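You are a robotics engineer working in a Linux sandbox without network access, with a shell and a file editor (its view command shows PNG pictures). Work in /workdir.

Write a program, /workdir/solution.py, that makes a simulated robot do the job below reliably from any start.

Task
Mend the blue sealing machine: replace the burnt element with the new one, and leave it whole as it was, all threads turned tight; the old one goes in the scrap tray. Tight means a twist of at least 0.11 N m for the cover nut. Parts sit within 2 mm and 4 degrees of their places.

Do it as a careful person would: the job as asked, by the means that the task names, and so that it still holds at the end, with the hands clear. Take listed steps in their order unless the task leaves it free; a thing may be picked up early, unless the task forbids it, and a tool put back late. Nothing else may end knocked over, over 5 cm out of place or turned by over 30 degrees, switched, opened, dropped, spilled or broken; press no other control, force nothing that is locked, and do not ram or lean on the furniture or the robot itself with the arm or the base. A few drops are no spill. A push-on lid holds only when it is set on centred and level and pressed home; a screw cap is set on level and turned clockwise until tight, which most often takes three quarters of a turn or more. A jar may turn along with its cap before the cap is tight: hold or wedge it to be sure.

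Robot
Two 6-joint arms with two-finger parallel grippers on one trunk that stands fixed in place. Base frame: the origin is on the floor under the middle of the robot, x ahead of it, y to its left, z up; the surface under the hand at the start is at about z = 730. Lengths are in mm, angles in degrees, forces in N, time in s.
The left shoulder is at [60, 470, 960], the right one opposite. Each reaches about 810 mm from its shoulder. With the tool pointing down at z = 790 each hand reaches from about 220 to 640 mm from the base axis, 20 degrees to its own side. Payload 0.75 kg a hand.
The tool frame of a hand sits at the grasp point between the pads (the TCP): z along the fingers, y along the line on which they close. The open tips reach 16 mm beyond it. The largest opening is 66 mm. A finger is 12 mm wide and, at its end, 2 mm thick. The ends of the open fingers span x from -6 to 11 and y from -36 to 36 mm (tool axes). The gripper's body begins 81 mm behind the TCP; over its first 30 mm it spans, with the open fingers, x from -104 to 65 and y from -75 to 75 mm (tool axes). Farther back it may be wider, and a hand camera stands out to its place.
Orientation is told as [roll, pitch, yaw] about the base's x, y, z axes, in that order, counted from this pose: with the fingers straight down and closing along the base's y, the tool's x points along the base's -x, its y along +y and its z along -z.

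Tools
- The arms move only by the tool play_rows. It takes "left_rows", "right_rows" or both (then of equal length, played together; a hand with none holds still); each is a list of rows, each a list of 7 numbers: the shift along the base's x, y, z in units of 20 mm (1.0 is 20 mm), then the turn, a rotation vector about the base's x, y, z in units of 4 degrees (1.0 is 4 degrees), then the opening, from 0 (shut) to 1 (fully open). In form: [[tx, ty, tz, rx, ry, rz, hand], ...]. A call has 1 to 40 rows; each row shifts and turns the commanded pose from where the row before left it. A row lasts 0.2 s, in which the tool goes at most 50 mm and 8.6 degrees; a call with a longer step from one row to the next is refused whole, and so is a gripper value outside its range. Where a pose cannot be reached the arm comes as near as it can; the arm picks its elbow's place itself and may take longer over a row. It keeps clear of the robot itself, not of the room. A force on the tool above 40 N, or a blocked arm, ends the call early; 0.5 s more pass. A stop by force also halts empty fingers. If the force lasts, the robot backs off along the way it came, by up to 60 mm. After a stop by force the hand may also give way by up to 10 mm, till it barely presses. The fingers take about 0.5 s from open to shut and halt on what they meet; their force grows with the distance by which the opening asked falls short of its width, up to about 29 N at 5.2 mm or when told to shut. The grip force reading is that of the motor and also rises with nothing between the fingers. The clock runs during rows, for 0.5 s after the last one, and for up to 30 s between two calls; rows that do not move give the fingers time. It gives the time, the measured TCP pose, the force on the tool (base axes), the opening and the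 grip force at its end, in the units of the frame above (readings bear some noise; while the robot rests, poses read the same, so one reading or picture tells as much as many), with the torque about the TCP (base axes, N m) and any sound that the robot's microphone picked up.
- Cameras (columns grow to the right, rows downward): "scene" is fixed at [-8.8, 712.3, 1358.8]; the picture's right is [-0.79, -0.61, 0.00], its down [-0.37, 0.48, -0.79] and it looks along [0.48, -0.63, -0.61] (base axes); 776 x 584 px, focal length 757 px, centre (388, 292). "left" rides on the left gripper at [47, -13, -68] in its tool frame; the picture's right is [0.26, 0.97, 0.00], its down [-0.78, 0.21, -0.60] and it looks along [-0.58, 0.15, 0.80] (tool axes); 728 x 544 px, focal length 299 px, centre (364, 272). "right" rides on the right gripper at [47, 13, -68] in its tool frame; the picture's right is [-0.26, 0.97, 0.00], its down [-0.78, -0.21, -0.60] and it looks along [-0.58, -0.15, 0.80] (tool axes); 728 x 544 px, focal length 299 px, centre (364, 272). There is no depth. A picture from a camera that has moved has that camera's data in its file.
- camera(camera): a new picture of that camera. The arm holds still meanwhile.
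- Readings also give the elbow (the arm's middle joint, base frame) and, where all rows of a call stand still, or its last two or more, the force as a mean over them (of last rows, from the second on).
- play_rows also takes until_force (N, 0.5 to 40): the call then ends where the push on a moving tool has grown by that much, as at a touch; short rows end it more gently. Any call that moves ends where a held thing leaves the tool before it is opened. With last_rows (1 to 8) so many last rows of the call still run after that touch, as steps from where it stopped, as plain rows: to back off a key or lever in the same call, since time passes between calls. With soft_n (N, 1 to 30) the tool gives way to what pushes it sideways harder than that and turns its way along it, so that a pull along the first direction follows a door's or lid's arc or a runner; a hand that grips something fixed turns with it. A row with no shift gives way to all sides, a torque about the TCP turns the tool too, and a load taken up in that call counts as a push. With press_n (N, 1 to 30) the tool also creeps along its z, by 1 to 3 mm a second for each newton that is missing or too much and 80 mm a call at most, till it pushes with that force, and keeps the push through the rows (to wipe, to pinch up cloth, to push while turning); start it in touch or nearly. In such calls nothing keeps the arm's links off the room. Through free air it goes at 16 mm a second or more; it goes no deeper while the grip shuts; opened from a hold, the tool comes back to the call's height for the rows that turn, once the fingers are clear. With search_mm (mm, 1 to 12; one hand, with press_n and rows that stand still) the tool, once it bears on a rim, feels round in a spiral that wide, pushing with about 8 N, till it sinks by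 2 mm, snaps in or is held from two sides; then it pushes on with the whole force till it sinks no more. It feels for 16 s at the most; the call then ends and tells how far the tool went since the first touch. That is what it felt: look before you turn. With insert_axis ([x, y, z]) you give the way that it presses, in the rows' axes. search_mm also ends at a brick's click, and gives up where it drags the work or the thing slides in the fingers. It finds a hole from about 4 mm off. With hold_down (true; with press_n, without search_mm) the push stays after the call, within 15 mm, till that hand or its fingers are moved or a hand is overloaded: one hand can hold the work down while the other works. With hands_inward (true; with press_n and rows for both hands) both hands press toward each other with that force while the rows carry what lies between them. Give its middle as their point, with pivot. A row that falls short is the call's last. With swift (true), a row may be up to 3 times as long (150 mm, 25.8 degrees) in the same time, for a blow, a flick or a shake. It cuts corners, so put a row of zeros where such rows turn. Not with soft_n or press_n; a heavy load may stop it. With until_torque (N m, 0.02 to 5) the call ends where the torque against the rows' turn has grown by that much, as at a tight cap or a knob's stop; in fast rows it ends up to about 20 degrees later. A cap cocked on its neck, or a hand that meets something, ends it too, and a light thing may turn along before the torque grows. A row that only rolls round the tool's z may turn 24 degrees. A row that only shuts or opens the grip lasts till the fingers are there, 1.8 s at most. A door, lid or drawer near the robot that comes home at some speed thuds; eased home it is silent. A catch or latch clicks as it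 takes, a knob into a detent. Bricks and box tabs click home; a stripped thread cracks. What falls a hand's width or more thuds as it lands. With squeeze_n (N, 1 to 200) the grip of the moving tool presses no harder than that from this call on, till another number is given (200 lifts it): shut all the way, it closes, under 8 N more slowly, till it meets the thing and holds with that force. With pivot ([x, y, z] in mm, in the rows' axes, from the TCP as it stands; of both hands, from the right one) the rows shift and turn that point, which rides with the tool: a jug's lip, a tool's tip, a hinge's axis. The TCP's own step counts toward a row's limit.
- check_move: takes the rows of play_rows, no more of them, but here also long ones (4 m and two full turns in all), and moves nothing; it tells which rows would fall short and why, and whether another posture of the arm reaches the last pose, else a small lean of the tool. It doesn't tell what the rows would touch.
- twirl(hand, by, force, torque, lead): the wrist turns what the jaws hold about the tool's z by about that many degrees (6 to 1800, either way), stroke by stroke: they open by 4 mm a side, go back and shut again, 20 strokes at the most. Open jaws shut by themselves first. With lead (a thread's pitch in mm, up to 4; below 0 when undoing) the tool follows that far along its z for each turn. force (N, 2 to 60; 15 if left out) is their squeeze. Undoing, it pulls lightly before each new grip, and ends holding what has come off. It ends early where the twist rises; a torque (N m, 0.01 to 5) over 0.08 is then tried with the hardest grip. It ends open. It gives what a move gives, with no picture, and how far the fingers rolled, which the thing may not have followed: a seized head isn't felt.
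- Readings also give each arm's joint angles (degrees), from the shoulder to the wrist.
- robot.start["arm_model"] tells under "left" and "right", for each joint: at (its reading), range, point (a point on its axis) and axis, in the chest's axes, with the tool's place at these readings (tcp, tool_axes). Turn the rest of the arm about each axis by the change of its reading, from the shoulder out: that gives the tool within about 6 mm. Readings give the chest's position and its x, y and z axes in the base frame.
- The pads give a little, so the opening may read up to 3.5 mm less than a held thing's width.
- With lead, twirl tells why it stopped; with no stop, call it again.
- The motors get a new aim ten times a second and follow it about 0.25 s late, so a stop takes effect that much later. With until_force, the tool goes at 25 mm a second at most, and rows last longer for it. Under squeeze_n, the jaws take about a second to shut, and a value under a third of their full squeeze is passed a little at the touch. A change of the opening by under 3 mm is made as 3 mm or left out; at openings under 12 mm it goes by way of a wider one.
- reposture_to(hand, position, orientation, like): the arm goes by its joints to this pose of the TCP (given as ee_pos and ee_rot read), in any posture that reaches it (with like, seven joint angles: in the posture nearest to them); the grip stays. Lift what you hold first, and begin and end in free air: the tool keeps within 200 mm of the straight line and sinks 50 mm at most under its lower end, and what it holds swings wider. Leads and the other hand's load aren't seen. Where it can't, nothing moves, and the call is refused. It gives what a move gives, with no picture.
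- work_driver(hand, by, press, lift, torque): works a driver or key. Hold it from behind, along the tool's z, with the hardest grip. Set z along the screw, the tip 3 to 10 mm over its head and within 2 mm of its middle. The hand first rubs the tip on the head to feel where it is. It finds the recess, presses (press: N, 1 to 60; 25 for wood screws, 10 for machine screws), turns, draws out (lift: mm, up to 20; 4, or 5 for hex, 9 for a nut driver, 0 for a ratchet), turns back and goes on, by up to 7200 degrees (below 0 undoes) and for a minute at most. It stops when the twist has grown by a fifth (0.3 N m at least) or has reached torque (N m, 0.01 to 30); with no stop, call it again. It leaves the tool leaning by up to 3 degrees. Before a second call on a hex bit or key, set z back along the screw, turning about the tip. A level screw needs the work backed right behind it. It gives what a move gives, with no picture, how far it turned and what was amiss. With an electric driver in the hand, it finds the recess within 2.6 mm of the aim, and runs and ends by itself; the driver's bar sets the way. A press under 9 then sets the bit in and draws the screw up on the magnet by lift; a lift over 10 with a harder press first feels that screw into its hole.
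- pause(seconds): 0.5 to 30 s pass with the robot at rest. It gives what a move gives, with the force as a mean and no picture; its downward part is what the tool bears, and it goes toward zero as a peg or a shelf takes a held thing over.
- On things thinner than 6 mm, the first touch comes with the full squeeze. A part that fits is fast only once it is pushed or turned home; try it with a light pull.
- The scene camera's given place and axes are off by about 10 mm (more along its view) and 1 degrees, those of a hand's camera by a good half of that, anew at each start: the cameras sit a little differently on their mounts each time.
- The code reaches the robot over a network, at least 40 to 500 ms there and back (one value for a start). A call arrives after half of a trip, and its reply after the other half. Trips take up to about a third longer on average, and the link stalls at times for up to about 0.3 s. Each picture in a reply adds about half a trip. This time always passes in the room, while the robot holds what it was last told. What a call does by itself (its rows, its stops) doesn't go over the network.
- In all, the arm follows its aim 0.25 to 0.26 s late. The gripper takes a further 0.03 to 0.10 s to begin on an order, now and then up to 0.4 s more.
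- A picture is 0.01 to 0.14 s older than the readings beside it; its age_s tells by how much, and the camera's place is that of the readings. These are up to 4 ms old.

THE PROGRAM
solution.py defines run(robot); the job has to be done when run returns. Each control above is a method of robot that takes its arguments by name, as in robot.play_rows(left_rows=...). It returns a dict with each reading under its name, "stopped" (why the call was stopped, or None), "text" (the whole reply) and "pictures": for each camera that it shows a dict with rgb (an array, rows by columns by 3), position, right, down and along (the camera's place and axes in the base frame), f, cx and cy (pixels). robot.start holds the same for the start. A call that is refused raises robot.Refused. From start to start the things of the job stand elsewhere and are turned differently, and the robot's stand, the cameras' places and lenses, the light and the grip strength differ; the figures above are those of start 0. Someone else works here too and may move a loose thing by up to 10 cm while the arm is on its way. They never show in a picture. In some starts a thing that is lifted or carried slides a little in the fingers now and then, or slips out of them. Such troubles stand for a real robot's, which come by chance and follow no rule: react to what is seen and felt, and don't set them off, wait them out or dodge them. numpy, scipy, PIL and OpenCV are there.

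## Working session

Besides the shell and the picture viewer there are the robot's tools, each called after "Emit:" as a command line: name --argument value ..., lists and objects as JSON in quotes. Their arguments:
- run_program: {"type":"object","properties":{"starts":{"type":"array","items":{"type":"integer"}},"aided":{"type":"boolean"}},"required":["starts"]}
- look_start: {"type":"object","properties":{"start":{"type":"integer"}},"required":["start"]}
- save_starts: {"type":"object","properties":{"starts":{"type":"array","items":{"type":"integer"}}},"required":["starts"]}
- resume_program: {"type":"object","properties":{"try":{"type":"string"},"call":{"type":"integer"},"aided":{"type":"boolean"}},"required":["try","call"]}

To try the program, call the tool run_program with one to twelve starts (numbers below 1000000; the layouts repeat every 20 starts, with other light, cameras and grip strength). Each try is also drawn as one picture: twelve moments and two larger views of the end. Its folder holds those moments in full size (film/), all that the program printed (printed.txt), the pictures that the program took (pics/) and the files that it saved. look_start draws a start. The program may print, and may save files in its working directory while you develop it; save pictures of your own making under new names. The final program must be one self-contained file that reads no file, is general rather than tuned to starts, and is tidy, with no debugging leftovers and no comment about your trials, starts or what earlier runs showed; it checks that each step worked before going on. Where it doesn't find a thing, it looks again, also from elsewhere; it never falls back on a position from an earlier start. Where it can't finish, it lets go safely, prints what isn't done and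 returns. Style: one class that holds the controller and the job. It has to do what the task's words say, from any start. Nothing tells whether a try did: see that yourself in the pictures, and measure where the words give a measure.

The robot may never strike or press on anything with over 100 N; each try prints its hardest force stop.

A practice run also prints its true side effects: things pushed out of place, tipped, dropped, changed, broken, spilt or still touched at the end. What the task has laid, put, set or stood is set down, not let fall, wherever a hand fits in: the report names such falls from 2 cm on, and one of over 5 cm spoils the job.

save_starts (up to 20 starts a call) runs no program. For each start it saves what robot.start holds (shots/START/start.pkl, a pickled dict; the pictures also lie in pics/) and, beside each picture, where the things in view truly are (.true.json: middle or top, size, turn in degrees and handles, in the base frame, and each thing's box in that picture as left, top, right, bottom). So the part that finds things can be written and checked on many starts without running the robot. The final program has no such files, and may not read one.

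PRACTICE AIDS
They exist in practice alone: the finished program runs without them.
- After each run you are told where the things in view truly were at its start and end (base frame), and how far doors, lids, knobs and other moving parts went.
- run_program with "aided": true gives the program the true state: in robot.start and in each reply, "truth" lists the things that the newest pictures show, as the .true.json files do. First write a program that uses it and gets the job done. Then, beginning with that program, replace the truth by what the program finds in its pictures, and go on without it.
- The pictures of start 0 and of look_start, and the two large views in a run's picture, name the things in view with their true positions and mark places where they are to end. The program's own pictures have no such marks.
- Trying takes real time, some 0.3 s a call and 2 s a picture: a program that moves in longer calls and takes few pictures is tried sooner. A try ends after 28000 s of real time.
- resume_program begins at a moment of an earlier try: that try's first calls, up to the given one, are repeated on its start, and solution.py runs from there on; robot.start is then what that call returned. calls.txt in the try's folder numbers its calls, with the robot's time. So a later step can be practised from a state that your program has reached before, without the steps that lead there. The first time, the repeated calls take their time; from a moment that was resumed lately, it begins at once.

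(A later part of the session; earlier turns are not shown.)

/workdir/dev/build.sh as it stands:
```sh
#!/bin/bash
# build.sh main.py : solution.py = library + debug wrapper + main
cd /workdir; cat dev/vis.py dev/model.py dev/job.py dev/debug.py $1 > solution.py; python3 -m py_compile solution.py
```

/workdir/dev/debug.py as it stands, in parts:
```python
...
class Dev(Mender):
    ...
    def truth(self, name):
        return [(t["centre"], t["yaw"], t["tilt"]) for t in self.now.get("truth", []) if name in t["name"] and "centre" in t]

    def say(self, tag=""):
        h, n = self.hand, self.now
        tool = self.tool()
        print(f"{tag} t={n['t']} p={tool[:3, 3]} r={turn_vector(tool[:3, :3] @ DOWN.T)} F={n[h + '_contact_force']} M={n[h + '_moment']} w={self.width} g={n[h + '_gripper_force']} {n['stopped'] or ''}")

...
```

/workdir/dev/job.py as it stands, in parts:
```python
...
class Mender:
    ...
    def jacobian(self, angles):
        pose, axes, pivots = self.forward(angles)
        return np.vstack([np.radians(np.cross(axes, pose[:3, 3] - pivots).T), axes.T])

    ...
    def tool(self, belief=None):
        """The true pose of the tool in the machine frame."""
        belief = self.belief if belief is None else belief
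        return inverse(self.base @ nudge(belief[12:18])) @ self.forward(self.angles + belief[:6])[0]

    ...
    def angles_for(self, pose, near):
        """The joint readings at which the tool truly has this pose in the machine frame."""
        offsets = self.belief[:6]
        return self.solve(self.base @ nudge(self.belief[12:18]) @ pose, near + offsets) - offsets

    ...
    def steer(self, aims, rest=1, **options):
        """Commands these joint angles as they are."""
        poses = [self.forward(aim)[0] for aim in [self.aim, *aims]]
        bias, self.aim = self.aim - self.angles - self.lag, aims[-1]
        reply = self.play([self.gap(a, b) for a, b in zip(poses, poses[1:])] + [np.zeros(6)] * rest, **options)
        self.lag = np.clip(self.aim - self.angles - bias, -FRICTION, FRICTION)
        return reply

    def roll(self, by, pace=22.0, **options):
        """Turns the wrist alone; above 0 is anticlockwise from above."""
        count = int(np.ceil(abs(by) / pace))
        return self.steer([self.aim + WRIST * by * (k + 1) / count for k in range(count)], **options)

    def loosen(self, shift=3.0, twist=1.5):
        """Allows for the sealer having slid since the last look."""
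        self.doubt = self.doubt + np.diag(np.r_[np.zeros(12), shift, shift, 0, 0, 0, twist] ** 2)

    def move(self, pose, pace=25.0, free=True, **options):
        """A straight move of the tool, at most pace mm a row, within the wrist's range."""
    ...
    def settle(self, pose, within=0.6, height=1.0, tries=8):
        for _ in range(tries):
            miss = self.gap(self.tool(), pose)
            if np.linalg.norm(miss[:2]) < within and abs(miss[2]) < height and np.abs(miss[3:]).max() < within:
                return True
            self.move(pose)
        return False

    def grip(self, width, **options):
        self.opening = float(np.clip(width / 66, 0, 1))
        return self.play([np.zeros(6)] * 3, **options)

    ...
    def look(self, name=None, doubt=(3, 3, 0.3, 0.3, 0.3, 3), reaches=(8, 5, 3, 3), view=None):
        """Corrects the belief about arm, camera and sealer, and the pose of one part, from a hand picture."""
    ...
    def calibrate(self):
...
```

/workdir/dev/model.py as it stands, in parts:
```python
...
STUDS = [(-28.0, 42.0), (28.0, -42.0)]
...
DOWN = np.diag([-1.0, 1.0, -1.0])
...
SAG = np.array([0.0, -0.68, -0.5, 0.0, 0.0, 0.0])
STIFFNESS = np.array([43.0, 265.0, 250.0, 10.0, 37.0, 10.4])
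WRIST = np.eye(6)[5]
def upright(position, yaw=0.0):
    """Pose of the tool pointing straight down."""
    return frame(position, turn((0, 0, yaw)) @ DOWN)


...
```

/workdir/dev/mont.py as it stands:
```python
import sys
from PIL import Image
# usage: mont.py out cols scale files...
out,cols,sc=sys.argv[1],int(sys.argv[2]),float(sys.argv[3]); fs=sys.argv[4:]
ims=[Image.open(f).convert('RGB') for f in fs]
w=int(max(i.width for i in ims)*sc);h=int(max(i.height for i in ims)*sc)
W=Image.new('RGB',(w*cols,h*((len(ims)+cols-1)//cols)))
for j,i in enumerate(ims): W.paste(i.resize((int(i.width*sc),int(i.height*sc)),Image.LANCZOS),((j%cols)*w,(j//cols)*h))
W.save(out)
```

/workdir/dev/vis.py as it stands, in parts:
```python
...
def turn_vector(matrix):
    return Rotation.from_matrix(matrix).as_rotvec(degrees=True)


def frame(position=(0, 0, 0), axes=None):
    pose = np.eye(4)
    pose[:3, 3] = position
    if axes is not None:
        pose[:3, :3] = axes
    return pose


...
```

View /workdir/runs/008_start0/film.png

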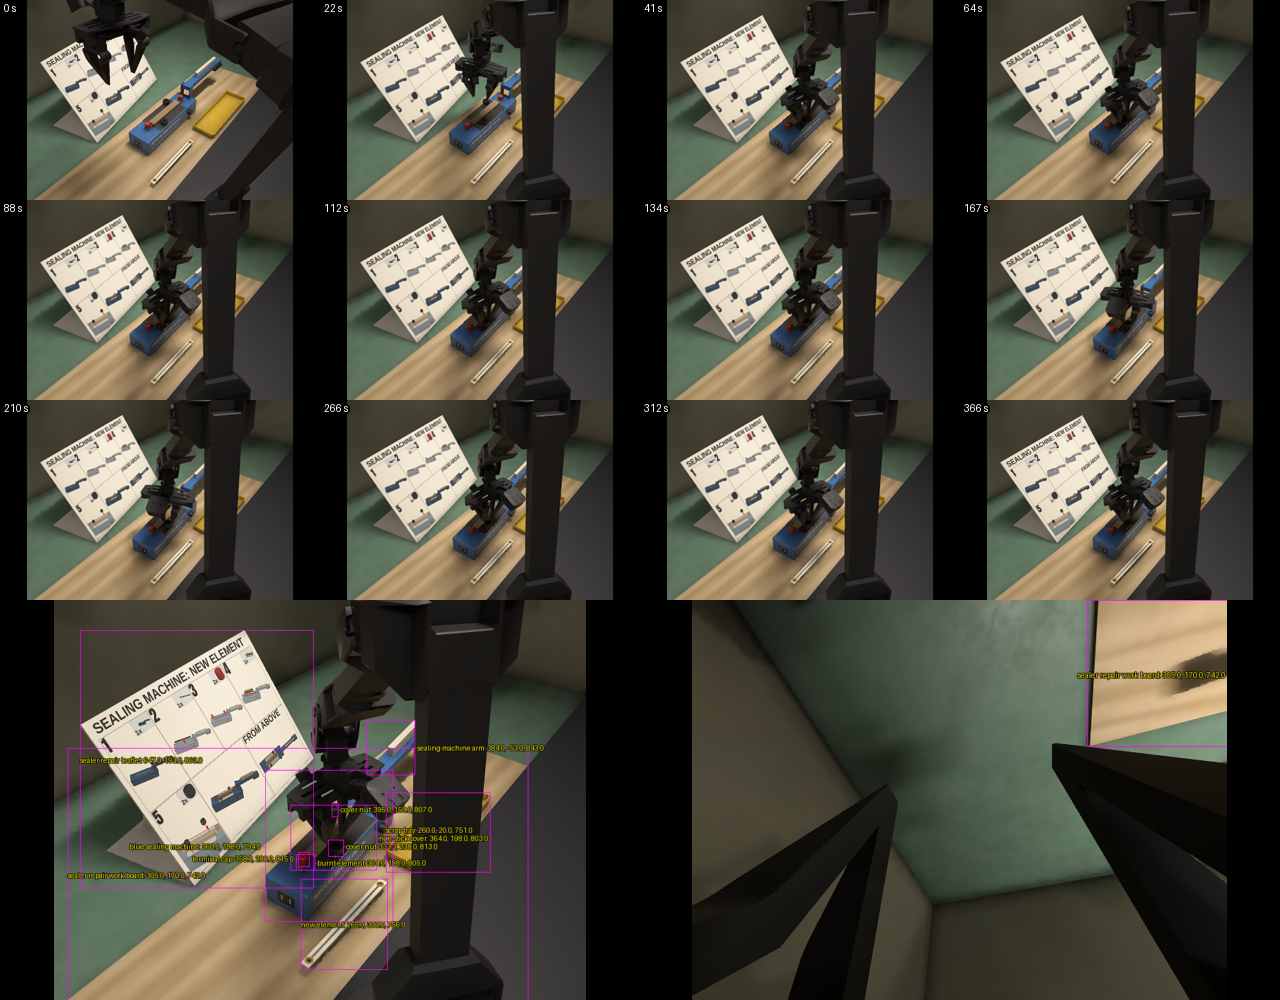

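```bash
cd /workdir; python3 dev/mont.py /tmp/a.png 2 0.55 runs/008_start0/look00{7,8,9}.jpg runs/008_start0/look014.jpg
```

```text
(no output)
```

View /tmp/a.png

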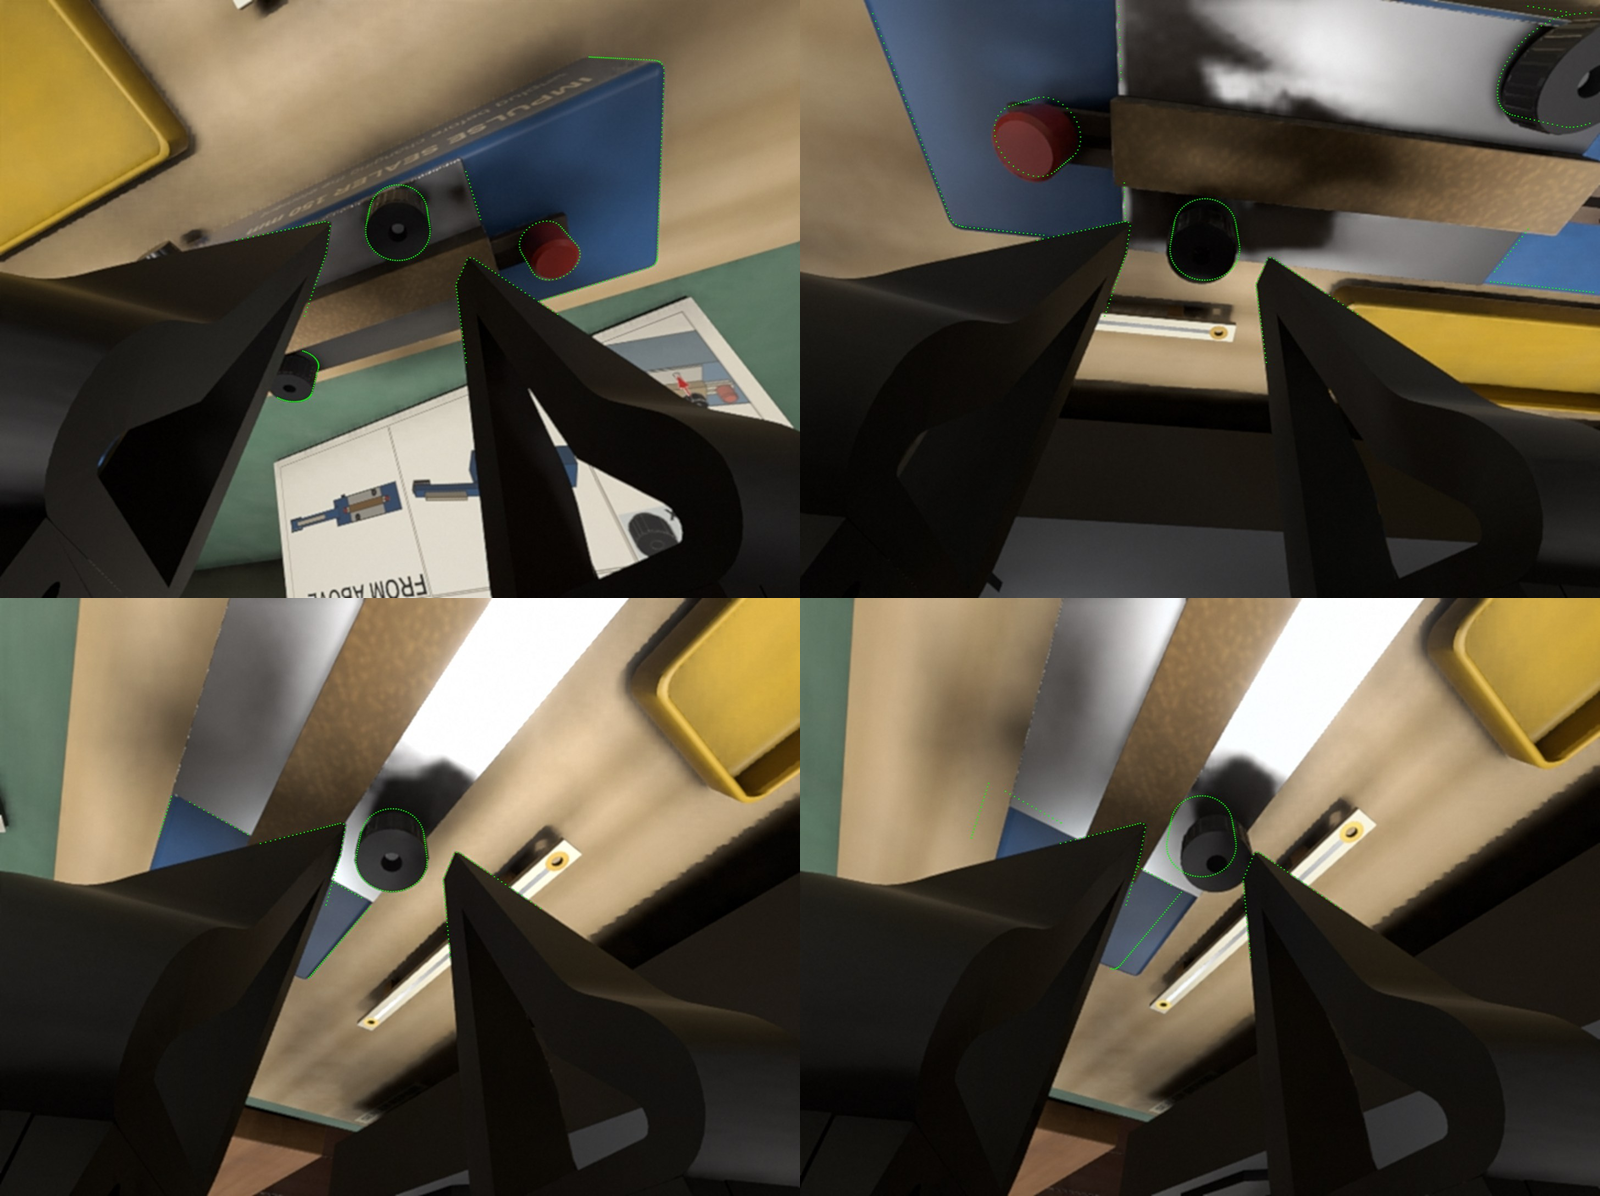

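```bash
cd /workdir; python3 - <<'E'
s=open('dev/job.py').read()
s=s.replace('''    def loosen(self''','''    def push(self, force):
        """The lead of the joints that makes the tool push with this force (base axes)."""
        return self.jacobian(self.angles)[:3].T @ force * np.degrees(1) ** 2 / 1000 / STIFFNESS

    def loosen(self''')
s=s.replace("np.r_[np.zeros(12), shift, shift, 0, 0, 0, twist]","np.r_[np.zeros(12), shift, shift, 0.3, 0.1, 0.1, twist]")
open('dev/job.py','w').write(s)
E
cat > dev/m1.py <<'E'
import os
def run(robot):
    m=Dev(robot); m.verbose=False
    print(os.getcwd())
    var=int(robot.start['pictures']['scene']['rgb'].sum())%4
    squeeze,press=[(8,0),(8,6),(4,3),(15,8)][var]; print('VAR',squeeze,press)
    m.calibrate()
    for n in (0,1):
      x,y=STUDS[n]
      def at(z,q6):
        q=m.angles_for(upright((x,y,z),0),m.angles*(1-WRIST))
        return upright((x,y,z),q6-q[5])
      def nut():
        m.loosen(2,1); m.look(f'nut {n}',doubt=(.1,.1,1,.1,.1,.1),reaches=(16,10,6,4,3,3))
        print('   truth',[t[0]+[t[1]] for t in m.truth('cover nut')],m.truth('blue seal'),m.belief[[12,13,17]],m.parts[f'nut {n}'][:3,3])
      m.opening=40/66
      m.move(upright((x,y,115))); nut()
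      m.move(at(100,-160))
      z=85.5
      for k in range(7):
        m.settle(at(z,-160),tries=5,within=.5); p0=m.tool()
        m.grip(0,squeeze_n=200 if k==0 else squeeze); p1=m.tool(); w=m.width
        d=m.push(np.array([0,0,-press])); 
        if press: m.steer([m.angles+SAG+d])
        P=[m.tool()]
        for j in range(4):
            m.roll(80); P.append(m.tool())
            if k==0 and j==0: m.grip(24); m.grip(0,squeeze_n=squeeze)
        print(k,'w',w,m.width,'at',p0[:3,3],'grip',(p1-p0)[:3,3],*[(p-p1)[:3,3].round(1) for p in P])
        if press: m.steer([m.angles+SAG])
        z=max(z+1,87.5)
        m.grip(32); m.move(frame((0,0,z+.5-m.tool()[2,3]))@m.tool())
        yaw=turn_vector(m.tool()[:3,:3]@DOWN.T)[2]
        m.roll(-((yaw+ (0 if n==0 else 0))%360)); nut()
        if k<6: m.roll(-160-m.angles[5])
      m.settle(upright((x,y,86))); m.grip(0,squeeze_n=15); m.say('grip')
      for z in (89,92,96,110): m.move(upright((x,y,z))); m.say('lift'); 
      m.look(); print(m.truth('cover nut'),m.truth('blue seal'))
      m.move(upright((-90,20-n*45,110))); m.move(upright((-90,20-n*45,30)));m.settle(upright((-90,20-n*45,21)),tries=2); m.say('set'); m.grip(40)
      m.parts[f'nut {n}']=frame((-90,20-n*45,0))
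      m.move(upright((-90,20-n*45,110))); m.look(f'nut {n}');print(m.truth('cover nut'),m.parts[f'nut {n}'][:3,3])
    for p,yaw in (((0,0,150),0),((-28,42,100),0),((28,-42,100),0),((-28,42,100),90)):
        m.opening=1; m.move(upright(p,yaw)); m.look()
E
dev/build.sh dev/m1.py; python3 - <<'E'
import pickle
for s in range(20):
    d=pickle.load(open(f'/workdir/shots/{s}/start.pkl','rb')); print(s,int(d['pictures']['scene']['rgb'].sum())%4,end='; ')
E
```

```text
0 2; 1 1; 2 2; 3 1; 4 1; 5 1; 6 1; 7 3; 8 0; 9 2; 10 0; 11 2; 12 0; 13 1; 14 1; 15 1; 16 3; 17 3; 18 2; 19 3; 
```

Emit:
run_program --starts '[0,3,12,16,8,7]' --aided true

```text
start 0: the program ran to its end; ended at 440 s after 287 calls; force stops 0; side effects: none; picture: runs/009_start0/film.png
truly, at the start (base frame, mm): new element middle [265.0, 300.0, 756.0], turned -90.0 degrees; non-stick cover middle [380.0, 190.0, 803.0], turned -90.0 degrees; terminal cap middle [380.0, 278.0, 815.0], turned -90.0 degrees; terminal cap middle [380.0, 102.0, 815.0], turned -90.0 degrees; cover nut middle [352.0, 232.0, 807.0], turned -90.0 degrees; cover nut middle [408.0, 148.0, 807.0], turned -90.0 degrees; burnt element middle [380.0, 190.0, 805.0], turned -90.0 degrees; scrap tray top [260.0, 20.0, 744.0], turned -90.0 degrees; blue sealing machine middle [376.0, 190.0, 794.0], turned -90.0 degrees; sealer repair work board middle [305.0, 170.0, 742.0], turned -90.0 degrees; sealing machine arm middle [380.0, -62.0, 843.0], turned to 178.0 degrees (shut 0.0, open 178.0)
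truly, at the end (base frame, mm): new element middle [265.0, 300.0, 756.0], turned -90.0 degrees; non-stick cover middle [380.0, 190.0, 803.0], turned -90.0 degrees; terminal cap middle [380.0, 278.0, 815.0], turned -90.0 degrees; cover nut middle [291.0, 212.0, 748.0], turned -52.0 degrees; cover nut middle [292.0, 165.0, 748.0], turned -53.0 degrees; burnt element middle [380.0, 190.0, 805.0], turned -90.0 degrees; blue sealing machine middle [376.0, 190.0, 794.0], turned -90.0 degrees; sealer repair work board middle [305.0, 170.0, 742.0], turned -90.0 degrees; scrap tray middle [259.0, 11.0, 751.0], turned -90.0 degrees; sealer repair leaflet middle [647.0, 193.0, 863.0], turned -79.0 degrees; sealing machine arm middle [380.0, -62.0, 843.0], turned to 178.0 degrees (shut 0.0, open 178.0)
truly, parts that move: sealing machine arm turns from 0 (shut) to 178 (open) degrees: 178 at the start, 178 to 178 on the way, 178 at the end
, 748.0, -52.0], [408.0, 148.0, 809.0, 171.0]] [([376.0, 190.0, 794.0], -90.0, 0)] [ 2.19 22.33 -0.58] [ 28.03 -42.    61.04]
2 w 21.1 21.3 at [ 27.44 -41.73  88.68] grip [-0.21 -0.53  0.84] [ 0. -0.  0.] [-0.3  0.5  0.3] [-0.9  0.4  0.5] [-1.  -0.5  0.5] [ 0.1 -0.7 -0.5]
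   truth [[291.0, 212.0, 748.0, -52.0], [408.0, 148.0, 810.0, 128.0]] [([376.0, 190.0, 794.0], -90.0, 0)] [ 1.88 22.24 -0.52] [ 28.04 -42.01  61.91]
3 w 21.1 21.1 at [ 27.99 -42.14  88.23] grip [-0.67 -0.34  0.02] [-0.  -0.1 -0.2] [-0.5  0.9  0. ] [-1.2  0.8  0.3] [-1.3 -0.2  0.4] [-0.3 -0.7  0.4]
   truth [[291.0, 212.0, 748.0, -52.0], [408.0, 148.0, 811.0, 84.0]] [([376.0, 190.0, 794.0], -90.0, 0)] [ 1.8  22.09 -0.67] [ 28.05 -42.02  62.79]
4 w 21.1 21.4 at [ 27.94 -41.99  91.17] grip [ 0.68 -0.52  0.54] [ 0. -0.  0.] [-0.4  2.   0.2] [-3.3  1.5  0.2] [-3.3 -1.1  0.3] [-0.6 -1.7 -1. ]
   truth [[291.0, 212.0, 748.0, -52.0], [408.0, 148.0, 812.0, 36.0]] [([376.0, 190.0, 794.0], -90.0, 0)] [ 2.03 22.16 -0.68] [ 28.06 -42.02  63.64]
5 w 21.3 21.3 at [ 28.24 -42.54  90.38] grip [ 0.24 -0.56  0.42] [-0.1  0.1 -0.2] [-0.8  2.4  0.1] [-3.2  2.   0.3] [-3.2 -0.3  0.4] [-1.  -0.9 -0.6]
   truth [[291.0, 212.0, 748.0, -52.0], [408.0, 148.0, 813.0, -8.0]] [([376.0, 190.0, 794.0], -90.0, 0)] [ 1.82 22.03 -0.64] [ 28.07 -42.02  64.49]
6 w 21.1 21.3 at [ 28.07 -42.42  92.24] grip [ 0.93 -0.64  0.12] [ 0. -0.  0.] [-0.8  3.  -0.1] [-3.8  2.6  0.1] [-3.9 -0.6  0.2] [-0.6 -1.9 -0.4]
   truth [[291.0, 212.0, 748.0, -52.0], [408.0, 148.0, 813.0, -53.0]] [([376.0, 190.0, 794.0], -90.0, 0)] [ 1.86 21.92 -0.69] [ 28.1  -42.11  65.05]
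grip t=411.6 p=[ 27.78 -42.13  85.68] r=[-0.25 -0.01 -0.14] F=[4.1, -4.4, 1.9] M=[0.2, 0.05, 0.06] w=21.0 g=13.8 
lift t=412.8 p=[ 28.53 -41.9   89.5 ] r=[ 0.18 -0.14 -0.28] F=[2.9, -2.6, -4.8] M=[-0.09, 0.01, -0.09] w=21.0 g=13.6 
lift t=414.1 p=[ 27.59 -41.23  92.09] r=[0.19 0.13 0.06] F=[0.2, -0.1, -4.9] M=[-0.07, -0.09, -0.05] w=21.0 g=13.8 
lift t=415.3 p=[ 27.97 -41.13  95.68] r=[ 0.11  0.05 -0.31] F=[1.5, -2.8, -4.5] M=[0.07, 0.03, 0.1] w=21.0 g=13.3 
lift t=416.6 p=[ 28.73 -41.53 110.79] r=[0.17 0.03 0.37] F=[0.3, -0.1, -4.9] M=[-0.12, -0.07, -0.1] w=21.0 g=13.7 
[([291.0, 212.0, 748.0], -52.0, 0), ([409.0, 149.0, 838.0], -53.0, 0)] [([376.0, 190.0, 794.0], -90.0, 0)]
set t=423.9 p=[-89.72 -25.25  20.94] r=[0.05 0.03 0.14] F=[-5.7, 6.2, 8.9] M=[0.06, -0.02, 0.02] w=21.0 g=14.0 
[([291.0, 212.0, 748.0], -52.0, 0), ([292.0, 165.0, 748.0], -53.0, 0)] [-87.44 -25.05  -0.04]

start 3: the program ran to its end; ended at 434 s after 290 calls; force stops 0; side effects: none; picture: runs/009_start3/film.png
truly, at the start (base frame, mm): new element middle [265.0, 300.0, 756.0], turned -90.0 degrees; non-stick cover middle [380.0, 190.0, 803.0], turned -90.0 degrees; terminal cap middle [380.0, 278.0, 815.0], turned -90.0 degrees; terminal cap middle [380.0, 102.0, 815.0], turned -90.0 degrees; cover nut middle [352.0, 232.0, 807.0], turned -90.0 degrees; cover nut middle [408.0, 148.0, 807.0], turned -90.0 degrees; burnt element middle [380.0, 190.0, 805.0], turned -90.0 degrees; scrap tray top [260.0, 20.0, 744.0], turned -90.0 degrees; sealing machine arm middle [380.0, -63.0, 843.0], turned to 178.0 degrees (shut 0.0, open 178.0); scrap tray middle [260.0, 20.0, 751.0], turned -90.0 degrees; blue sealing machine middle [376.0, 190.0, 794.0], turned -90.0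 degrees; sealer repair work board middle [305.0, 170.0, 742.0], turned -90.0 degrees; kitchen scale tare button middle [464.0, 795.0, 779.0], slid to -0.0 (shut 0.0, open 2.0); sealer repair leaflet middle [643.0, 234.0, 863.0], turned -84.0 degrees
truly, at the end (base frame, mm): new element middle [265.0, 300.0, 756.0], turned -90.0 degrees; non-stick cover middle [381.0, 190.0, 803.0], turned -90.0 degrees; terminal cap middle [381.0, 278.0, 815.0], turned -90.0 degrees; terminal cap middle [380.0, 102.0, 815.0], turned -90.0 degrees; cover nut middle [292.0, 211.0, 748.0], turned -27.0 degrees; cover nut middle [292.0, 166.0, 748.0], turned -30.0 degrees; burnt element middle [380.0, 190.0, 805.0], turned -90.0 degrees; blue sealing machine middle [376.0, 191.0, 794.0], turned -90.0 degrees; sealer repair work board middle [305.0, 170.0, 742.0], turned -90.0 degrees; scrap tray middle [259.0, 11.0, 751.0], turned -90.0 degrees; sealer repair leaflet middle [643.0, 234.0, 863.0], turned -84.0 degrees; sealing machine arm middle [380.0, -62.0, 843.0], turned to 178.0 degrees (shut 0.0, open 178.0)
truly, parts that move: sealing machine arm turns from 0 (shut) to 178 (open) degrees: 178 at the start, 178 to 178 on the way, 178 at the end; kitchen scale tare button slides from 0 (shut) to 2 (open) mm: -0 at the start, -0 to -0 on the way, -0 at the end
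, -27.0], [409.0, 148.0, 809.0, -179.0]] [([376.0, 190.0, 794.0], -90.0, 0)] [-6.8  -0.82  2.55] [ 28.02 -42.03  61.12]
2 w 20.8 21.2 at [ 27.72 -41.59  88.55] grip [ 0.01 -0.98  0.87] [ 0.1  0.  -0.1] [-0.3  1.2 -0.1] [-1.5  1.   0.2] [-1.4 -0.3  0.1] [-0.3 -0.8 -0.7]
   truth [[292.0, 211.0, 748.0, -27.0], [409.0, 148.0, 810.0, 139.0]] [([376.0, 190.0, 794.0], -90.0, 0)] [-6.64 -0.97  2.52] [ 28.02 -42.03  61.96]
3 w 21.0 21.0 at [ 28.86 -42.36  89.65] grip [ 0.22 -0.99  0.09] [ 0.1  0.  -0.1] [-0.8  3.5 -0.3] [-3.8  3.1 -0.2] [-4.1 -0.2 -0.2] [-1.1 -1.  -0.7]
   truth [[292.0, 211.0, 748.0, -27.0], [409.0, 148.0, 811.0, 98.0]] [([376.0, 190.0, 794.0], -90.0, 0)] [-6.59 -1.11  2.48] [ 28.01 -42.02  62.92]
4 w 21.2 21.2 at [ 28.04 -42.19  90.62] grip [-0.5  -0.42 -0.08] [ 0. -0.  0.] [-0.5  1.4 -0.3] [-1.3  0.9 -0. ] [-1.2 -0.1 -1.1] [-0.5 -0.3 -1.1]
   truth [[292.0, 211.0, 748.0, -27.0], [409.0, 148.0, 812.0, 58.0]] [([376.0, 190.0, 794.0], -90.0, 0)] [-6.66 -1.14  2.46] [ 28.02 -42.03  63.77]
5 w 21.2 21.2 at [ 28.25 -42.24  92.05] grip [ 0.81 -1.    0.19] [0. 0. 0.] [-1.   2.9 -0.1] [-4.1  2.5 -0.1] [-4.  -0.4  0.1] [-1.3 -1.  -0.2]
   truth [[292.0, 211.0, 748.0, -27.0], [409.0, 148.0, 813.0, 15.0]] [([376.0, 190.0, 794.0], -90.0, 0)] [-7.07 -1.33  2.45] [ 28.03 -42.06  64.64]
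6 w 21.2 21.2 at [ 28.07 -40.92  91.83] grip [-1.39 -1.03 -0.17] [-0.  0. -0.] [ 0.1 -0.4  0.2] [ 0.4 -0.3  0.4] [ 0.7 -0.1  0.3] [ 0.6 -0.3 -0.2]
   truth [[292.0, 211.0, 748.0, -27.0], [409.0, 148.0, 813.0, -30.0]] [([376.0, 191.0, 794.0], -90.0, 0)] [-7.1  -1.23  2.43] [ 28.07 -42.17  65.56]
grip t=406.7 p=[ 28.01 -42.03  85.83] r=[0.08 0.01 0.07] F=[6.4, -5.8, -0.1] M=[0.07, 0.05, 0.0] w=20.8 g=12.6 
lift t=407.9 p=[ 27.54 -43.07  89.15] r=[-0.34  0.02 -0.34] F=[3.2, -3.9, -4.7] M=[-0.01, -0.09, 0.07] w=20.8 g=12.6 
lift t=409.1 p=[ 27.65 -42.41  93.46] r=[-0.15  0.02 -0.45] F=[4.1, -4.7, -3.7] M=[0.03, 0.12, -0.04] w=20.8 g=12.5 
lift t=410.3 p=[ 27.54 -41.63  95.57] r=[-0.04  0.02  0.05] F=[1.3, -0.3, -4.6] M=[-0.09, -0.03, -0.1] w=20.8 g=12.4 
lift t=411.5 p=[ 27.39 -41.76 110.62] r=[-0.05  0.14  0.21] F=[0.1, -1.1, -4.5] M=[-0.04, -0.03, -0.08] w=20.8 g=13.2 
[([292.0, 211.0, 748.0], -27.0, 0), ([408.0, 149.0, 838.0], -31.0, 0)] [([376.0, 191.0, 794.0], -90.0, 0)]
set t=417.4 p=[-89.91 -25.09  20.58] r=[-0.18 -0.14  0.55] F=[1.1, -0.6, 5.0] M=[0.13, 0.18, -0.04] w=20.8 g=12.6 
[([292.0, 211.0, 748.0], -27.0, 0), ([292.0, 166.0, 748.0], -30.0, 0)] [-88.31 -24.66  -0.04]

start 12: the program ran to its end; ended at 424 s after 270 calls; force stops 4, the hardest at 52 N; side effects: seal body was pushed out of place; picture: runs/009_start12/film.png
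truly, at the start (base frame, mm): new element middle [265.0, 300.0, 756.0], turned -90.0 degrees; non-stick cover middle [380.0, 190.0, 803.0], turned -90.0 degrees; terminal cap middle [380.0, 278.0, 815.0], turned -90.0 degrees; terminal cap middle [380.0, 102.0, 815.0], turned -90.0 degrees; cover nut middle [352.0, 232.0, 807.0], turned -90.0 degrees; cover nut middle [408.0, 148.0, 807.0], turned -90.0 degrees; burnt element middle [380.0, 190.0, 805.0], turned -90.0 degrees; scrap tray top [260.0, 20.0, 744.0], turned -90.0 degrees; blue sealing machine middle [376.0, 190.0, 794.0], turned -90.0 degrees; sealer repair work board middle [305.0, 170.0, 742.0], turned -90.0 degrees
truly, at the end (base frame, mm): new element middle [270.0, 330.0, 742.0], turned -105.0 degrees; non-stick cover middle [329.0, 208.0, 803.0], turned -87.0 degrees; terminal cap middle [323.0, 296.0, 815.0], turned -86.0 degrees; terminal cap middle [335.0, 121.0, 815.0], turned -69.0 degrees; cover nut middle [298.0, 248.0, 812.0], turned -133.0 degrees; cover nut middle [360.0, 168.0, 812.0], turned 26.0 degrees; burnt element middle [329.0, 208.0, 805.0], turned -86.0 degrees; scrap tray top [249.0, 35.0, 744.0], turned -86.0 degrees; blue sealing machine middle [325.0, 208.0, 794.0], turned -86.0 degrees; sealer repair work board middle [305.0, 170.0, 742.0], turned -90.0 degrees; scrap tray middle [249.0, 35.0, 751.0], turned -86.0 degrees; sealing machine arm middle [346.0, -43.0, 843.0], turned to 178.0 degrees (shut 0.0, open 178.0); sealer repair leaflet middle [633.0, 169.0, 863.0], turned -91.0 degrees
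truly, parts that move: sealing machine arm turns from 0 (shut) to 178 (open) degrees: 178 at the start, 178 to 178 on the way, 178 at the end
 60.04]
2 w 0.0 0.0 at [ 27.74 -42.68  88.52] grip [ 0.91  0.7  -0.93] [0. 0. 0.] [-0.1  0.7  0.1] [7.9 8.4 1.1] [8.2 6.9 1.2] [ 3.  -0.2 -0.9]
   truth [[299.0, 242.0, 812.0, -133.0], [361.0, 162.0, 809.0, -125.0]] [([326.0, 202.0, 794.0], -86.0, 0)] [-44.35 -18.02   1.35] [ 27.97 -42.    60.04]
3 w 0.0 0.0 at [ 28.24 -41.9   89.39] grip [ 0.5  -0.75  0.32] [0. 0. 0.] [-0.2  0.5  0.2] [2.4 1.5 0.8] [ 0.3 -2.1  1.1] [ 0.2 -2.  -1.4]
   truth [[299.0, 244.0, 812.0, -133.0], [361.0, 164.0, 810.0, 99.0]] [([325.0, 203.0, 794.0], -86.0, 0)] [-48.08 -18.45   2.96] [ 27.97 -42.    60.03]
4 w 0.0 0.0 at [ 30.28 -42.58  90.18] grip [-1.19  1.59  0.48] [0. 0. 0.] [0.8 0.3 1.3] [7.6 2.9 4. ] [ 1.9 -1.4  3.4] [ 2.  -1.5  1.7]
   truth [[299.0, 244.0, 812.0, -133.0], [361.0, 164.0, 810.0, -106.0]] [([325.0, 204.0, 794.0], -86.0, 0)] [-48.03 -18.45   2.96] [ 27.97 -42.    60.03]
5 w 0.0 0.0 at [ 29.45 -41.34  91.37] grip [-1.02  0.72  0.22] [0. 0. 0.] [0.5 1.2 0.2] [8.9 5.3 2.3] [1.5 0.3 2.5] [ 1.5 -0.   0.3]
   truth [[301.0, 246.0, 814.0, -133.0], [363.0, 166.0, 811.0, 125.0]] [([327.0, 206.0, 795.0], -86.0, 2)] [-52.95 -20.24   5.46] [ 27.97 -42.    60.07]
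6 w 0.0 0.0 at [ 27.54 -42.    93.4 ] grip [2.4  2.   0.39] [0. 0. 0.] [-0.   1.  -0.3] [9.1 3.3 2.4] [-0.4 -0.4  2.1] [ 0.5 -1.5  1.1]
   truth [[299.0, 247.0, 812.0, -133.0], [360.0, 167.0, 811.0, -60.0]] [([325.0, 207.0, 794.0], -86.0, 0)] [-52.56 -20.7    5.47] [ 27.97 -42.    60.07]
grip t=396.9 p=[ 25.73 -38.52  87.94] r=[0.36 0.08 0.18] F=[4.5, -11.9, 9.3] M=[0.1, 0.0, -0.07] w=0.0 g=18.1 
lift t=398.1 p=[ 25.84 -38.8   87.92] r=[0.59 0.81 0.25] F=[-3.6, -2.6, 10.1] M=[0.16, -0.02, 0.08] w=0.0 g=18.9 
lift t=399.2 p=[ 25.84 -38.8   88.12] r=[0.59 0.81 0.25] F=[-1.8, -2.5, -3.7] M=[-0.21, -0.1, -0.04] w=0.0 g=18.5 
lift t=400.4 p=[ 30.91 -37.16  91.96] r=[ 0.76 -0.09  0.17] F=[4.4, -7.1, -4.2] M=[-0.12, -0.02, -0.02] w=0.0 g=19.1 
lift t=401.8 p=[ 29.92 -35.42 106.86] r=[1.03 0.16 0.23] F=[0.5, -0.1, -5.2] M=[-0.03, -0.12, 0.03] w=0.0 g=19.9 
[([298.0, 248.0, 812.0], -133.0, 0), ([360.0, 168.0, 812.0], 26.0, 0)] [([325.0, 208.0, 794.0], -86.0, 0)]
set t=408.5 p=[-88.19 -27.79  45.75] r=[-1.12 -0.51 -0.22] F=[-0.6, 0.6, 3.3] M=[-0.05, 0.07, -0.04] w=2.3 g=1.1 stopped in row 4 (left hand): the force on the tool passed its limit at 45 N (the readings are from after the stop); the commanded pose is now the measured one
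[([298.0, 248.0, 812.0], -133.0, 0), ([360.0, 168.0, 812.0], 26.0, 0)] [-91.54 -25.36  -0.  ]

start 16: the program ran to its end; ended at 549 s after 302 calls; force stops 0; side effects: none; picture: runs/009_start16/film.png
truly, at the start (base frame, mm): new element middle [265.0, 300.0, 756.0], turned -90.0 degrees; non-stick cover middle [380.0, 190.0, 803.0], turned -90.0 degrees; terminal cap middle [380.0, 278.0, 815.0], turned -90.0 degrees; terminal cap middle [380.0, 102.0, 815.0], turned -90.0 degrees; cover nut middle [352.0, 232.0, 807.0], turned -90.0 degrees; cover nut middle [408.0, 148.0, 807.0], turned -90.0 degrees; burnt element middle [380.0, 190.0, 805.0], turned -90.0 degrees; scrap tray top [260.0, 20.0, 744.0], turned -90.0 degrees; sealing machine arm middle [380.0, -62.0, 843.0], turned to 178.0 degrees (shut 0.0, open 178.0); scrap tray middle [260.0, 20.0, 751.0], turned -90.0 degrees; blue sealing machine middle [376.0, 190.0, 794.0], turned -90.0 degrees; sealer repair work board middle [305.0, 170.0, 742.0], turned -90.0 degrees; sealer repair leaflet middle [623.0, 157.0, 863.0], turned -91.0 degrees
truly, at the end (base frame, mm): new element middle [265.0, 300.0, 756.0], turned -90.0 degrees; non-stick cover middle [380.0, 190.0, 803.0], turned -90.0 degrees; terminal cap middle [381.0, 278.0, 815.0], turned -90.0 degrees; terminal cap middle [380.0, 102.0, 815.0], turned -90.0 degrees; cover nut middle [292.0, 214.0, 748.0], turned -67.0 degrees; cover nut middle [292.0, 168.0, 748.0], turned -43.0 degrees; burnt element middle [380.0, 190.0, 805.0], turned -90.0 degrees; scrap tray top [259.0, 11.0, 744.0], turned -90.0 degrees; blue sealing machine middle [376.0, 190.0, 794.0], turned -90.0 degrees; sealer repair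 work board middle [305.0, 170.0, 742.0], turned -90.0 degrees; scrap tray middle [259.0, 11.0, 751.0], turned -90.0 degrees; sealer repair leaflet middle [623.0, 157.0, 863.0], turned -91.0 degrees; sealing machine arm middle [380.0, -62.0, 843.0], turned to 178.0 degrees (shut 0.0, open 178.0)
truly, parts that move: sealing machine arm turns from 0 (shut) to 178 (open) degrees: 178 at the start, 178 to 178 on the way, 178 at the end
9.0, -174.0]] [([376.0, 190.0, 794.0], -90.0, 0)] [-15.38 -15.46  -4.79] [ 28.04 -42.01  61.06]
2 w 21.1 21.1 at [ 27.36 -43.09  88.3 ] grip [0.2 0.2 0.1] [ 0.  -0.1 -0.1] [-0.1  1.  -0.2] [-1.4  0.8  0. ] [-1.5 -0.3 -0.1] [-0.3 -0.7 -0.6]
   truth [[292.0, 214.0, 748.0, -67.0], [408.0, 148.0, 810.0, 128.0]] [([376.0, 190.0, 794.0], -90.0, 0)] [-15.17 -15.34  -4.86] [ 28.06 -42.03  61.81]
3 w 20.9 20.9 at [ 27.85 -41.79  89.19] grip [-1.1  -0.89 -0.31] [-0.   0.  -0.1] [-0.1  0.2 -0.1] [-0.4  0.1  0.1] [-0.3 -0.1  0.2] [ 0.1 -0.3  0.1]
   truth [[292.0, 214.0, 748.0, -67.0], [408.0, 148.0, 811.0, 87.0]] [([376.0, 190.0, 794.0], -90.0, 0)] [-15.17 -15.12  -4.86] [ 28.08 -42.06  62.67]
4 w 20.7 20.9 at [ 28.3  -41.17  91.26] grip [-0.99 -2.1  -0.12] [-0.1 -0.   0. ] [-0.5  0.8  0.1] [-1.   0.5  0.3] [-0.9  0.   0.1] [-0.1 -0.4 -0.4]
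   truth [[292.0, 214.0, 748.0, -67.0], [408.0, 148.0, 812.0, 42.0]] [([376.0, 190.0, 794.0], -90.0, 0)] [-15.45 -15.63  -4.79] [ 28.11 -42.08  63.57]
5 w 20.7 20.9 at [ 30.   -41.45  91.56] grip [-1.09 -1.7  -0.02] [-0.1 -0.1 -0. ] [-0.9  2.5  0.2] [-3.6  2.1  0.2] [-3.5 -0.9  0.2] [-0.9 -1.1  0.3]
   truth [[292.0, 214.0, 748.0, -67.0], [408.0, 148.0, 813.0, -1.0]] [([376.0, 190.0, 794.0], -90.0, 0)] [-15.36 -15.53  -4.84] [ 28.12 -42.07  64.49]
6 w 20.8 20.7 at [ 28.83 -40.81  92.93] grip [-0.38 -2.31  0.38] [-0.1 -0.1 -0.2] [-0.6  1.9 -0.1] [-2.8  1.4 -0.1] [-2.8 -0.6  0.2] [-0.8 -1.6 -0.1]
   truth [[292.0, 214.0, 748.0, -67.0], [408.0, 148.0, 813.0, -44.0]] [([376.0, 190.0, 794.0], -90.0, 0)] [-15.5  -15.64  -4.84] [ 28.18 -42.18  65.3 ]
grip t=514.3 p=[ 27.28 -42.54  86.21] r=[ 0.02  0.23 -0.18] F=[-6.4, 5.6, 0.1] M=[-0.04, -0.08, -0.05] w=21.2 g=12.7 
lift t=515.8 p=[ 27.18 -42.45  87.31] r=[-0.08  0.13  0.02] F=[7.1, -6.3, -3.2] M=[-0.05, -0.06, -0.07] w=21.2 g=12.3 
lift t=517.3 p=[ 27.01 -41.98  91.5 ] r=[0.03 0.22 0.03] F=[0.8, -1.5, -4.3] M=[-0.12, -0.09, -0.06] w=21.2 g=12.6 
lift t=518.8 p=[ 26.64 -41.51  94.6 ] r=[0.13 0.32 0.14] F=[-0.7, -0.6, -4.7] M=[-0.08, -0.08, -0.06] w=21.2 g=13.0 
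lift t=520.3 p=[ 29.15 -41.57 110.56] r=[ 0.12 -0.28 -0.65] F=[0.4, -0.4, -5.1] M=[-0.09, -0.02, 0.0] w=21.2 g=11.8 
[([292.0, 214.0, 748.0], -67.0, 0), ([410.0, 149.0, 839.0], -44.0, 0)] [([376.0, 190.0, 794.0], -90.0, 0)]
set t=529.0 p=[-90.32 -24.99  20.6 ] r=[ 0.13 -0.23  0.02] F=[-3.5, 7.9, 5.2] M=[0.02, 0.06, -0.08] w=21.2 g=12.5 
[([292.0, 214.0, 748.0], -67.0, 0), ([292.0, 168.0, 748.0], -43.0, 0)] [-86.98 -23.23  -0.04]

start 8: the program ran to its end; ended at 468 s after 262 calls; force stops 0; side effects: none; picture: runs/009_start8/film.png
truly, at the start (base frame, mm): new element middle [315.0, -50.0, 756.0], turned -90.0 degrees; non-stick cover middle [430.0, -160.0, 803.0], turned -90.0 degrees; terminal cap middle [430.0, -72.0, 815.0], turned -90.0 degrees; terminal cap middle [430.0, -248.0, 815.0], turned -90.0 degrees; cover nut middle [402.0, -118.0, 807.0], turned -90.0 degrees; cover nut middle [458.0, -202.0, 807.0], turned -90.0 degrees; burnt element middle [430.0, -160.0, 805.0], turned -90.0 degrees; scrap tray top [310.0, -330.0, 744.0], turned -90.0 degrees; sealing machine arm middle [430.0, -412.0, 843.0], turned to 178.0 degrees (shut 0.0, open 178.0); blue sealing machine middle [426.0, -160.0, 794.0], turned -90.0 degrees; scrap tray middle [310.0, -330.0, 751.0], turned -90.0 degrees; sealer repair work board middle [355.0, -180.0, 742.0], turned -90.0 degrees; sealer repair leaflet middle [691.0, -180.0, 863.0], turned -99.0 degrees
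truly, at the end (base frame, mm): new element middle [315.0, -50.0, 756.0], turned -90.0 degrees; non-stick cover middle [444.0, -158.0, 803.0], turned -93.0 degrees; terminal cap middle [449.0, -71.0, 815.0], turned -93.0 degrees; cover nut middle [419.0, -115.0, 807.0], turned -104.0 degrees; cover nut middle [470.0, -202.0, 807.0], turned -167.0 degrees; burnt element middle [444.0, -159.0, 805.0], turned -93.0 degrees; blue sealing machine middle [440.0, -158.0, 794.0], turned -93.0 degrees; sealer repair work board middle [355.0, -180.0, 742.0], turned -90.0 degrees; scrap tray middle [310.0, -330.0, 751.0], turned -90.0 degrees; sealer repair leaflet middle [691.0, -180.0, 863.0], turned -99.0 degrees; kitchen scale tare button middle [514.0, 445.0, 779.0], slid to -0.0 (shut 0.0, open 2.0); marker pen middle [510.0, 630.0, 769.0], turned -172.0 degrees; kitchen scale middle [600.0, 500.0, 769.0], turned -90.0 degrees
truly, parts that move: sealing machine arm turns from 0 (shut) to 178 (open) degrees: 178 at the start, 178 to 178 on the way, 178 at the end; kitchen scale tare button slides from 0 (shut) to 2 (open) mm: -0 at the start, -0 to -0 on the way, -0 at the end
05] [ 28.05 -42.1   59.59]
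2 w 21.1 15.4 at [ 25.3  -48.44  81.57] grip [0.05 4.98 1.22] [0. 0. 0.] [4.1 1.2 1.6] [-1.4 -2.   0.6] [1.8 1.6 2.1] [ 6.7 -0.6  6.8]
   truth [[419.0, -112.0, 807.0, -104.0], [469.0, -199.0, 807.0, -161.0]] [([439.0, -156.0, 794.0], -93.0, 0)] [24.99  5.27 -3.98] [ 28.04 -42.11  59.84]
3 w 21.1 0.0 at [ 27.79 -41.59  90.2 ] grip [ 0.51 -1.71 -0.41] [0. 0. 0.] [-0.9 -7.  -1.4] [-8.4 -1.  -4. ] [-12.7   8.8  -4. ] [-12.1  10.   -6.9]
   truth [[419.0, -115.0, 807.0, -104.0], [470.0, -202.0, 807.0, -167.0]] [([440.0, -158.0, 794.0], -93.0, 0)] [25.02  3.1  -3.68] [ 28.02 -42.1   59.85]
4 w 21.1 0.0 at [ 27.95 -41.63  90.05] grip [-0.2  -2.01 -1.17] [0. 0. 0.] [-1.5  0.3  2.6] [-1.4  1.9  2.7] [-1.   3.2  2. ] [-0.2  1.7  2.1]
   truth [[419.0, -115.0, 807.0, -104.0], [470.0, -202.0, 807.0, -167.0]] [([440.0, -158.0, 794.0], -93.0, 0)] [25.12  2.7  -3.54] [ 28.02 -42.12  59.7 ]
5 w 0.0 0.0 at [ 28.37 -41.85  92.05] grip [-0.28 -0.63 -0.91] [0. 0. 0.] [-1.  -1.4 -0.4] [-1.9  0.  -0.3] [-1.   2.  -0.4] [-0.8  3.7 -0.4]
   truth [[419.0, -115.0, 807.0, -104.0], [470.0, -202.0, 807.0, -167.0]] [([440.0, -158.0, 794.0], -93.0, 0)] [25.1   2.81 -3.55] [ 28.02 -42.13  59.65]
6 w 0.0 0.0 at [ 27.75 -39.54  92.99] grip [0.8  0.36 1.63] [0. 0. 0.] [-0.4 -1.3  2. ] [-0.3 -0.1  4.6] [0.9 0.5 5.2] [1.5 0.3 2.3]
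   truth [[419.0, -115.0, 807.0, -104.0], [470.0, -202.0, 807.0, -167.0]] [([440.0, -158.0, 794.0], -93.0, 0)] [24.96  2.9  -3.52] [ 28.03 -42.16  59.52]
grip t=437.4 p=[ 28.48 -43.34  86.53] r=[-0.33  0.02 -0.41] F=[0.5, 0.4, -0.4] M=[0.03, -0.13, 0.06] w=20.8 g=15.0 
lift t=438.7 p=[ 28.47 -43.39  86.59] r=[-0.06  0.24 -0.02] F=[1.3, -0.6, -0.7] M=[0.01, -0.17, -0.05] w=20.8 g=14.4 
lift t=439.9 p=[ 28.17 -43.32  86.78] r=[-0.06  0.34  0.08] F=[-0.5, -1.3, -7.3] M=[0.06, -0.22, 0.03] w=20.8 g=15.1 
lift t=441.2 p=[ 26.04 -43.51  88.88] r=[-0.56  0.62 -0.03] F=[3.4, 0.6, -12.8] M=[0.19, -0.15, 0.07] w=20.8 g=14.8 
lift t=443.2 p=[ 30.03 -37.7  120.94] r=[ 0.71 -0.69  0.13] F=[2.2, 0.2, 1.2] M=[0.0, 0.14, 0.05] w=0.0 g=6.9 stopped in row 4 (right hand): the held thing left the tool; the commanded pose is now the measured one
[([419.0, -115.0, 807.0], -104.0, 0), ([470.0, -202.0, 807.0], -167.0, 0)] [([440.0, -158.0, 794.0], -93.0, 0)]
set t=450.7 p=[-90.04 -24.11  20.71] r=[ 0.23  0.18 -0.32] F=[2.1, 2.6, -4.4] M=[-0.13, 0.01, -0.04] w=0.0 g=7.4 
[([419.0, -115.0, 807.0], -104.0, 0), ([470.0, -202.0, 807.0], -167.0, 0)] [-90. -25.   0.]

start 7: the program crashed; ended at 60 s after 30 calls; force stops 0; side effects: none; picture: runs/009_start7/film.png
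truly, at the start (base frame, mm): new element middle [315.0, -50.0, 756.0], turned -90.0 degrees; non-stick cover middle [430.0, -160.0, 803.0], turned -90.0 degrees; terminal cap middle [430.0, -72.0, 815.0], turned -90.0 degrees; terminal cap middle [430.0, -248.0, 815.0], turned -90.0 degrees; cover nut middle [402.0, -118.0, 807.0], turned -90.0 degrees; cover nut middle [458.0, -202.0, 807.0], turned -90.0 degrees; burnt element middle [430.0, -160.0, 805.0], turned -90.0 degrees; scrap tray top [310.0, -330.0, 744.0], turned -90.0 degrees; sealing machine arm middle [430.0, -412.0, 843.0], turned to 178.0 degrees (shut 0.0, open 178.0); blue sealing machine middle [426.0, -160.0, 794.0], turned -90.0 degrees; sealer repair work board middle [355.0, -180.0, 742.0], turned -90.0 degrees; scrap tray middle [310.0, -330.0, 751.0], turned -90.0 degrees; sealer repair leaflet middle [673.0, -128.0, 863.0], turned -95.0 degrees
truly, at the end (base frame, mm): new element middle [315.0, -50.0, 756.0], turned -90.0 degrees; non-stick cover middle [431.0, -160.0, 803.0], turned -90.0 degrees; terminal cap middle [432.0, -72.0, 815.0], turned -90.0 degrees; terminal cap middle [430.0, -248.0, 815.0], turned -90.0 degrees; cover nut middle [403.0, -117.0, 807.0], turned -113.0 degrees; cover nut middle [459.0, -202.0, 807.0], turned -90.0 degrees; burnt element middle [431.0, -160.0, 805.0], turned -90.0 degrees; scrap tray top [310.0, -330.0, 744.0], turned -90.0 degrees; blue sealing machine middle [426.0, -160.0, 794.0], turned -90.0 degrees; sealer repair work board middle [355.0, -180.0, 742.0], turned -90.0 degrees; scrap tray middle [310.0, -330.0, 751.0], turned -90.0 degrees; sealer repair leaflet middle [673.0, -128.0, 863.0], turned -95.0 degrees; sealing machine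 arm middle [429.0, -412.0, 843.0], turned to 178.0 degrees (shut 0.0, open 178.0); kitchen scale middle [600.0, 500.0, 769.0], turned -90.0 degrees
truly, parts that move: sealing machine arm turns from 0 (shut) to 178 (open) degrees: 178 at the start, 178 to 178 on the way, 178 at the end; kitchen scale tare button slides from 0 (shut) to 2 (open) mm: -0 at the start, -0 to -0 on the way, -0 at the end
/workdir/runs/009_start7
VAR 15 8
   truth [[402.0, -118.0, 807.0, -90.0], [458.0, -202.0, 807.0, -90.0]] [([426.0, -160.0, 794.0], -90.0, 0)] [-15.97  10.25   2.2 ] [-27.97  42.02  59.62]
0 w 20.4 0.0 at [-28.31  41.93  84.74] grip [-0.  -0.2  0.3] [ 0.2 -0.2 -0.1] [-2.9 -8.5 -1.7] [-15.4   2.1  -9.9] [-16.3  10.   -9.1] [-16.2  10.   -9.3]
Traceback (most recent call last):
  File "solution.py", line 610, in run
    if press: m.steer([m.angles+SAG])
              ~~~~~~~^^^^^^^^^^^^^^^^
  File "solution.py", line 425, in steer
    reply = self.play([self.gap(a, b) for a, b in zip(poses, poses[1:])] + [np.zeros(6)] * rest, **options)
  File "solution.py", line 400, in play
    reply = self.call("play_rows", **{self.hand + "_rows": rows[first:first + 40]}, **options)
  File "solution.py", line 392, in call
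    reply = getattr(self.robot, control)(**arguments)
Refused: row 1 steps farther than a row can; nothing moved
```

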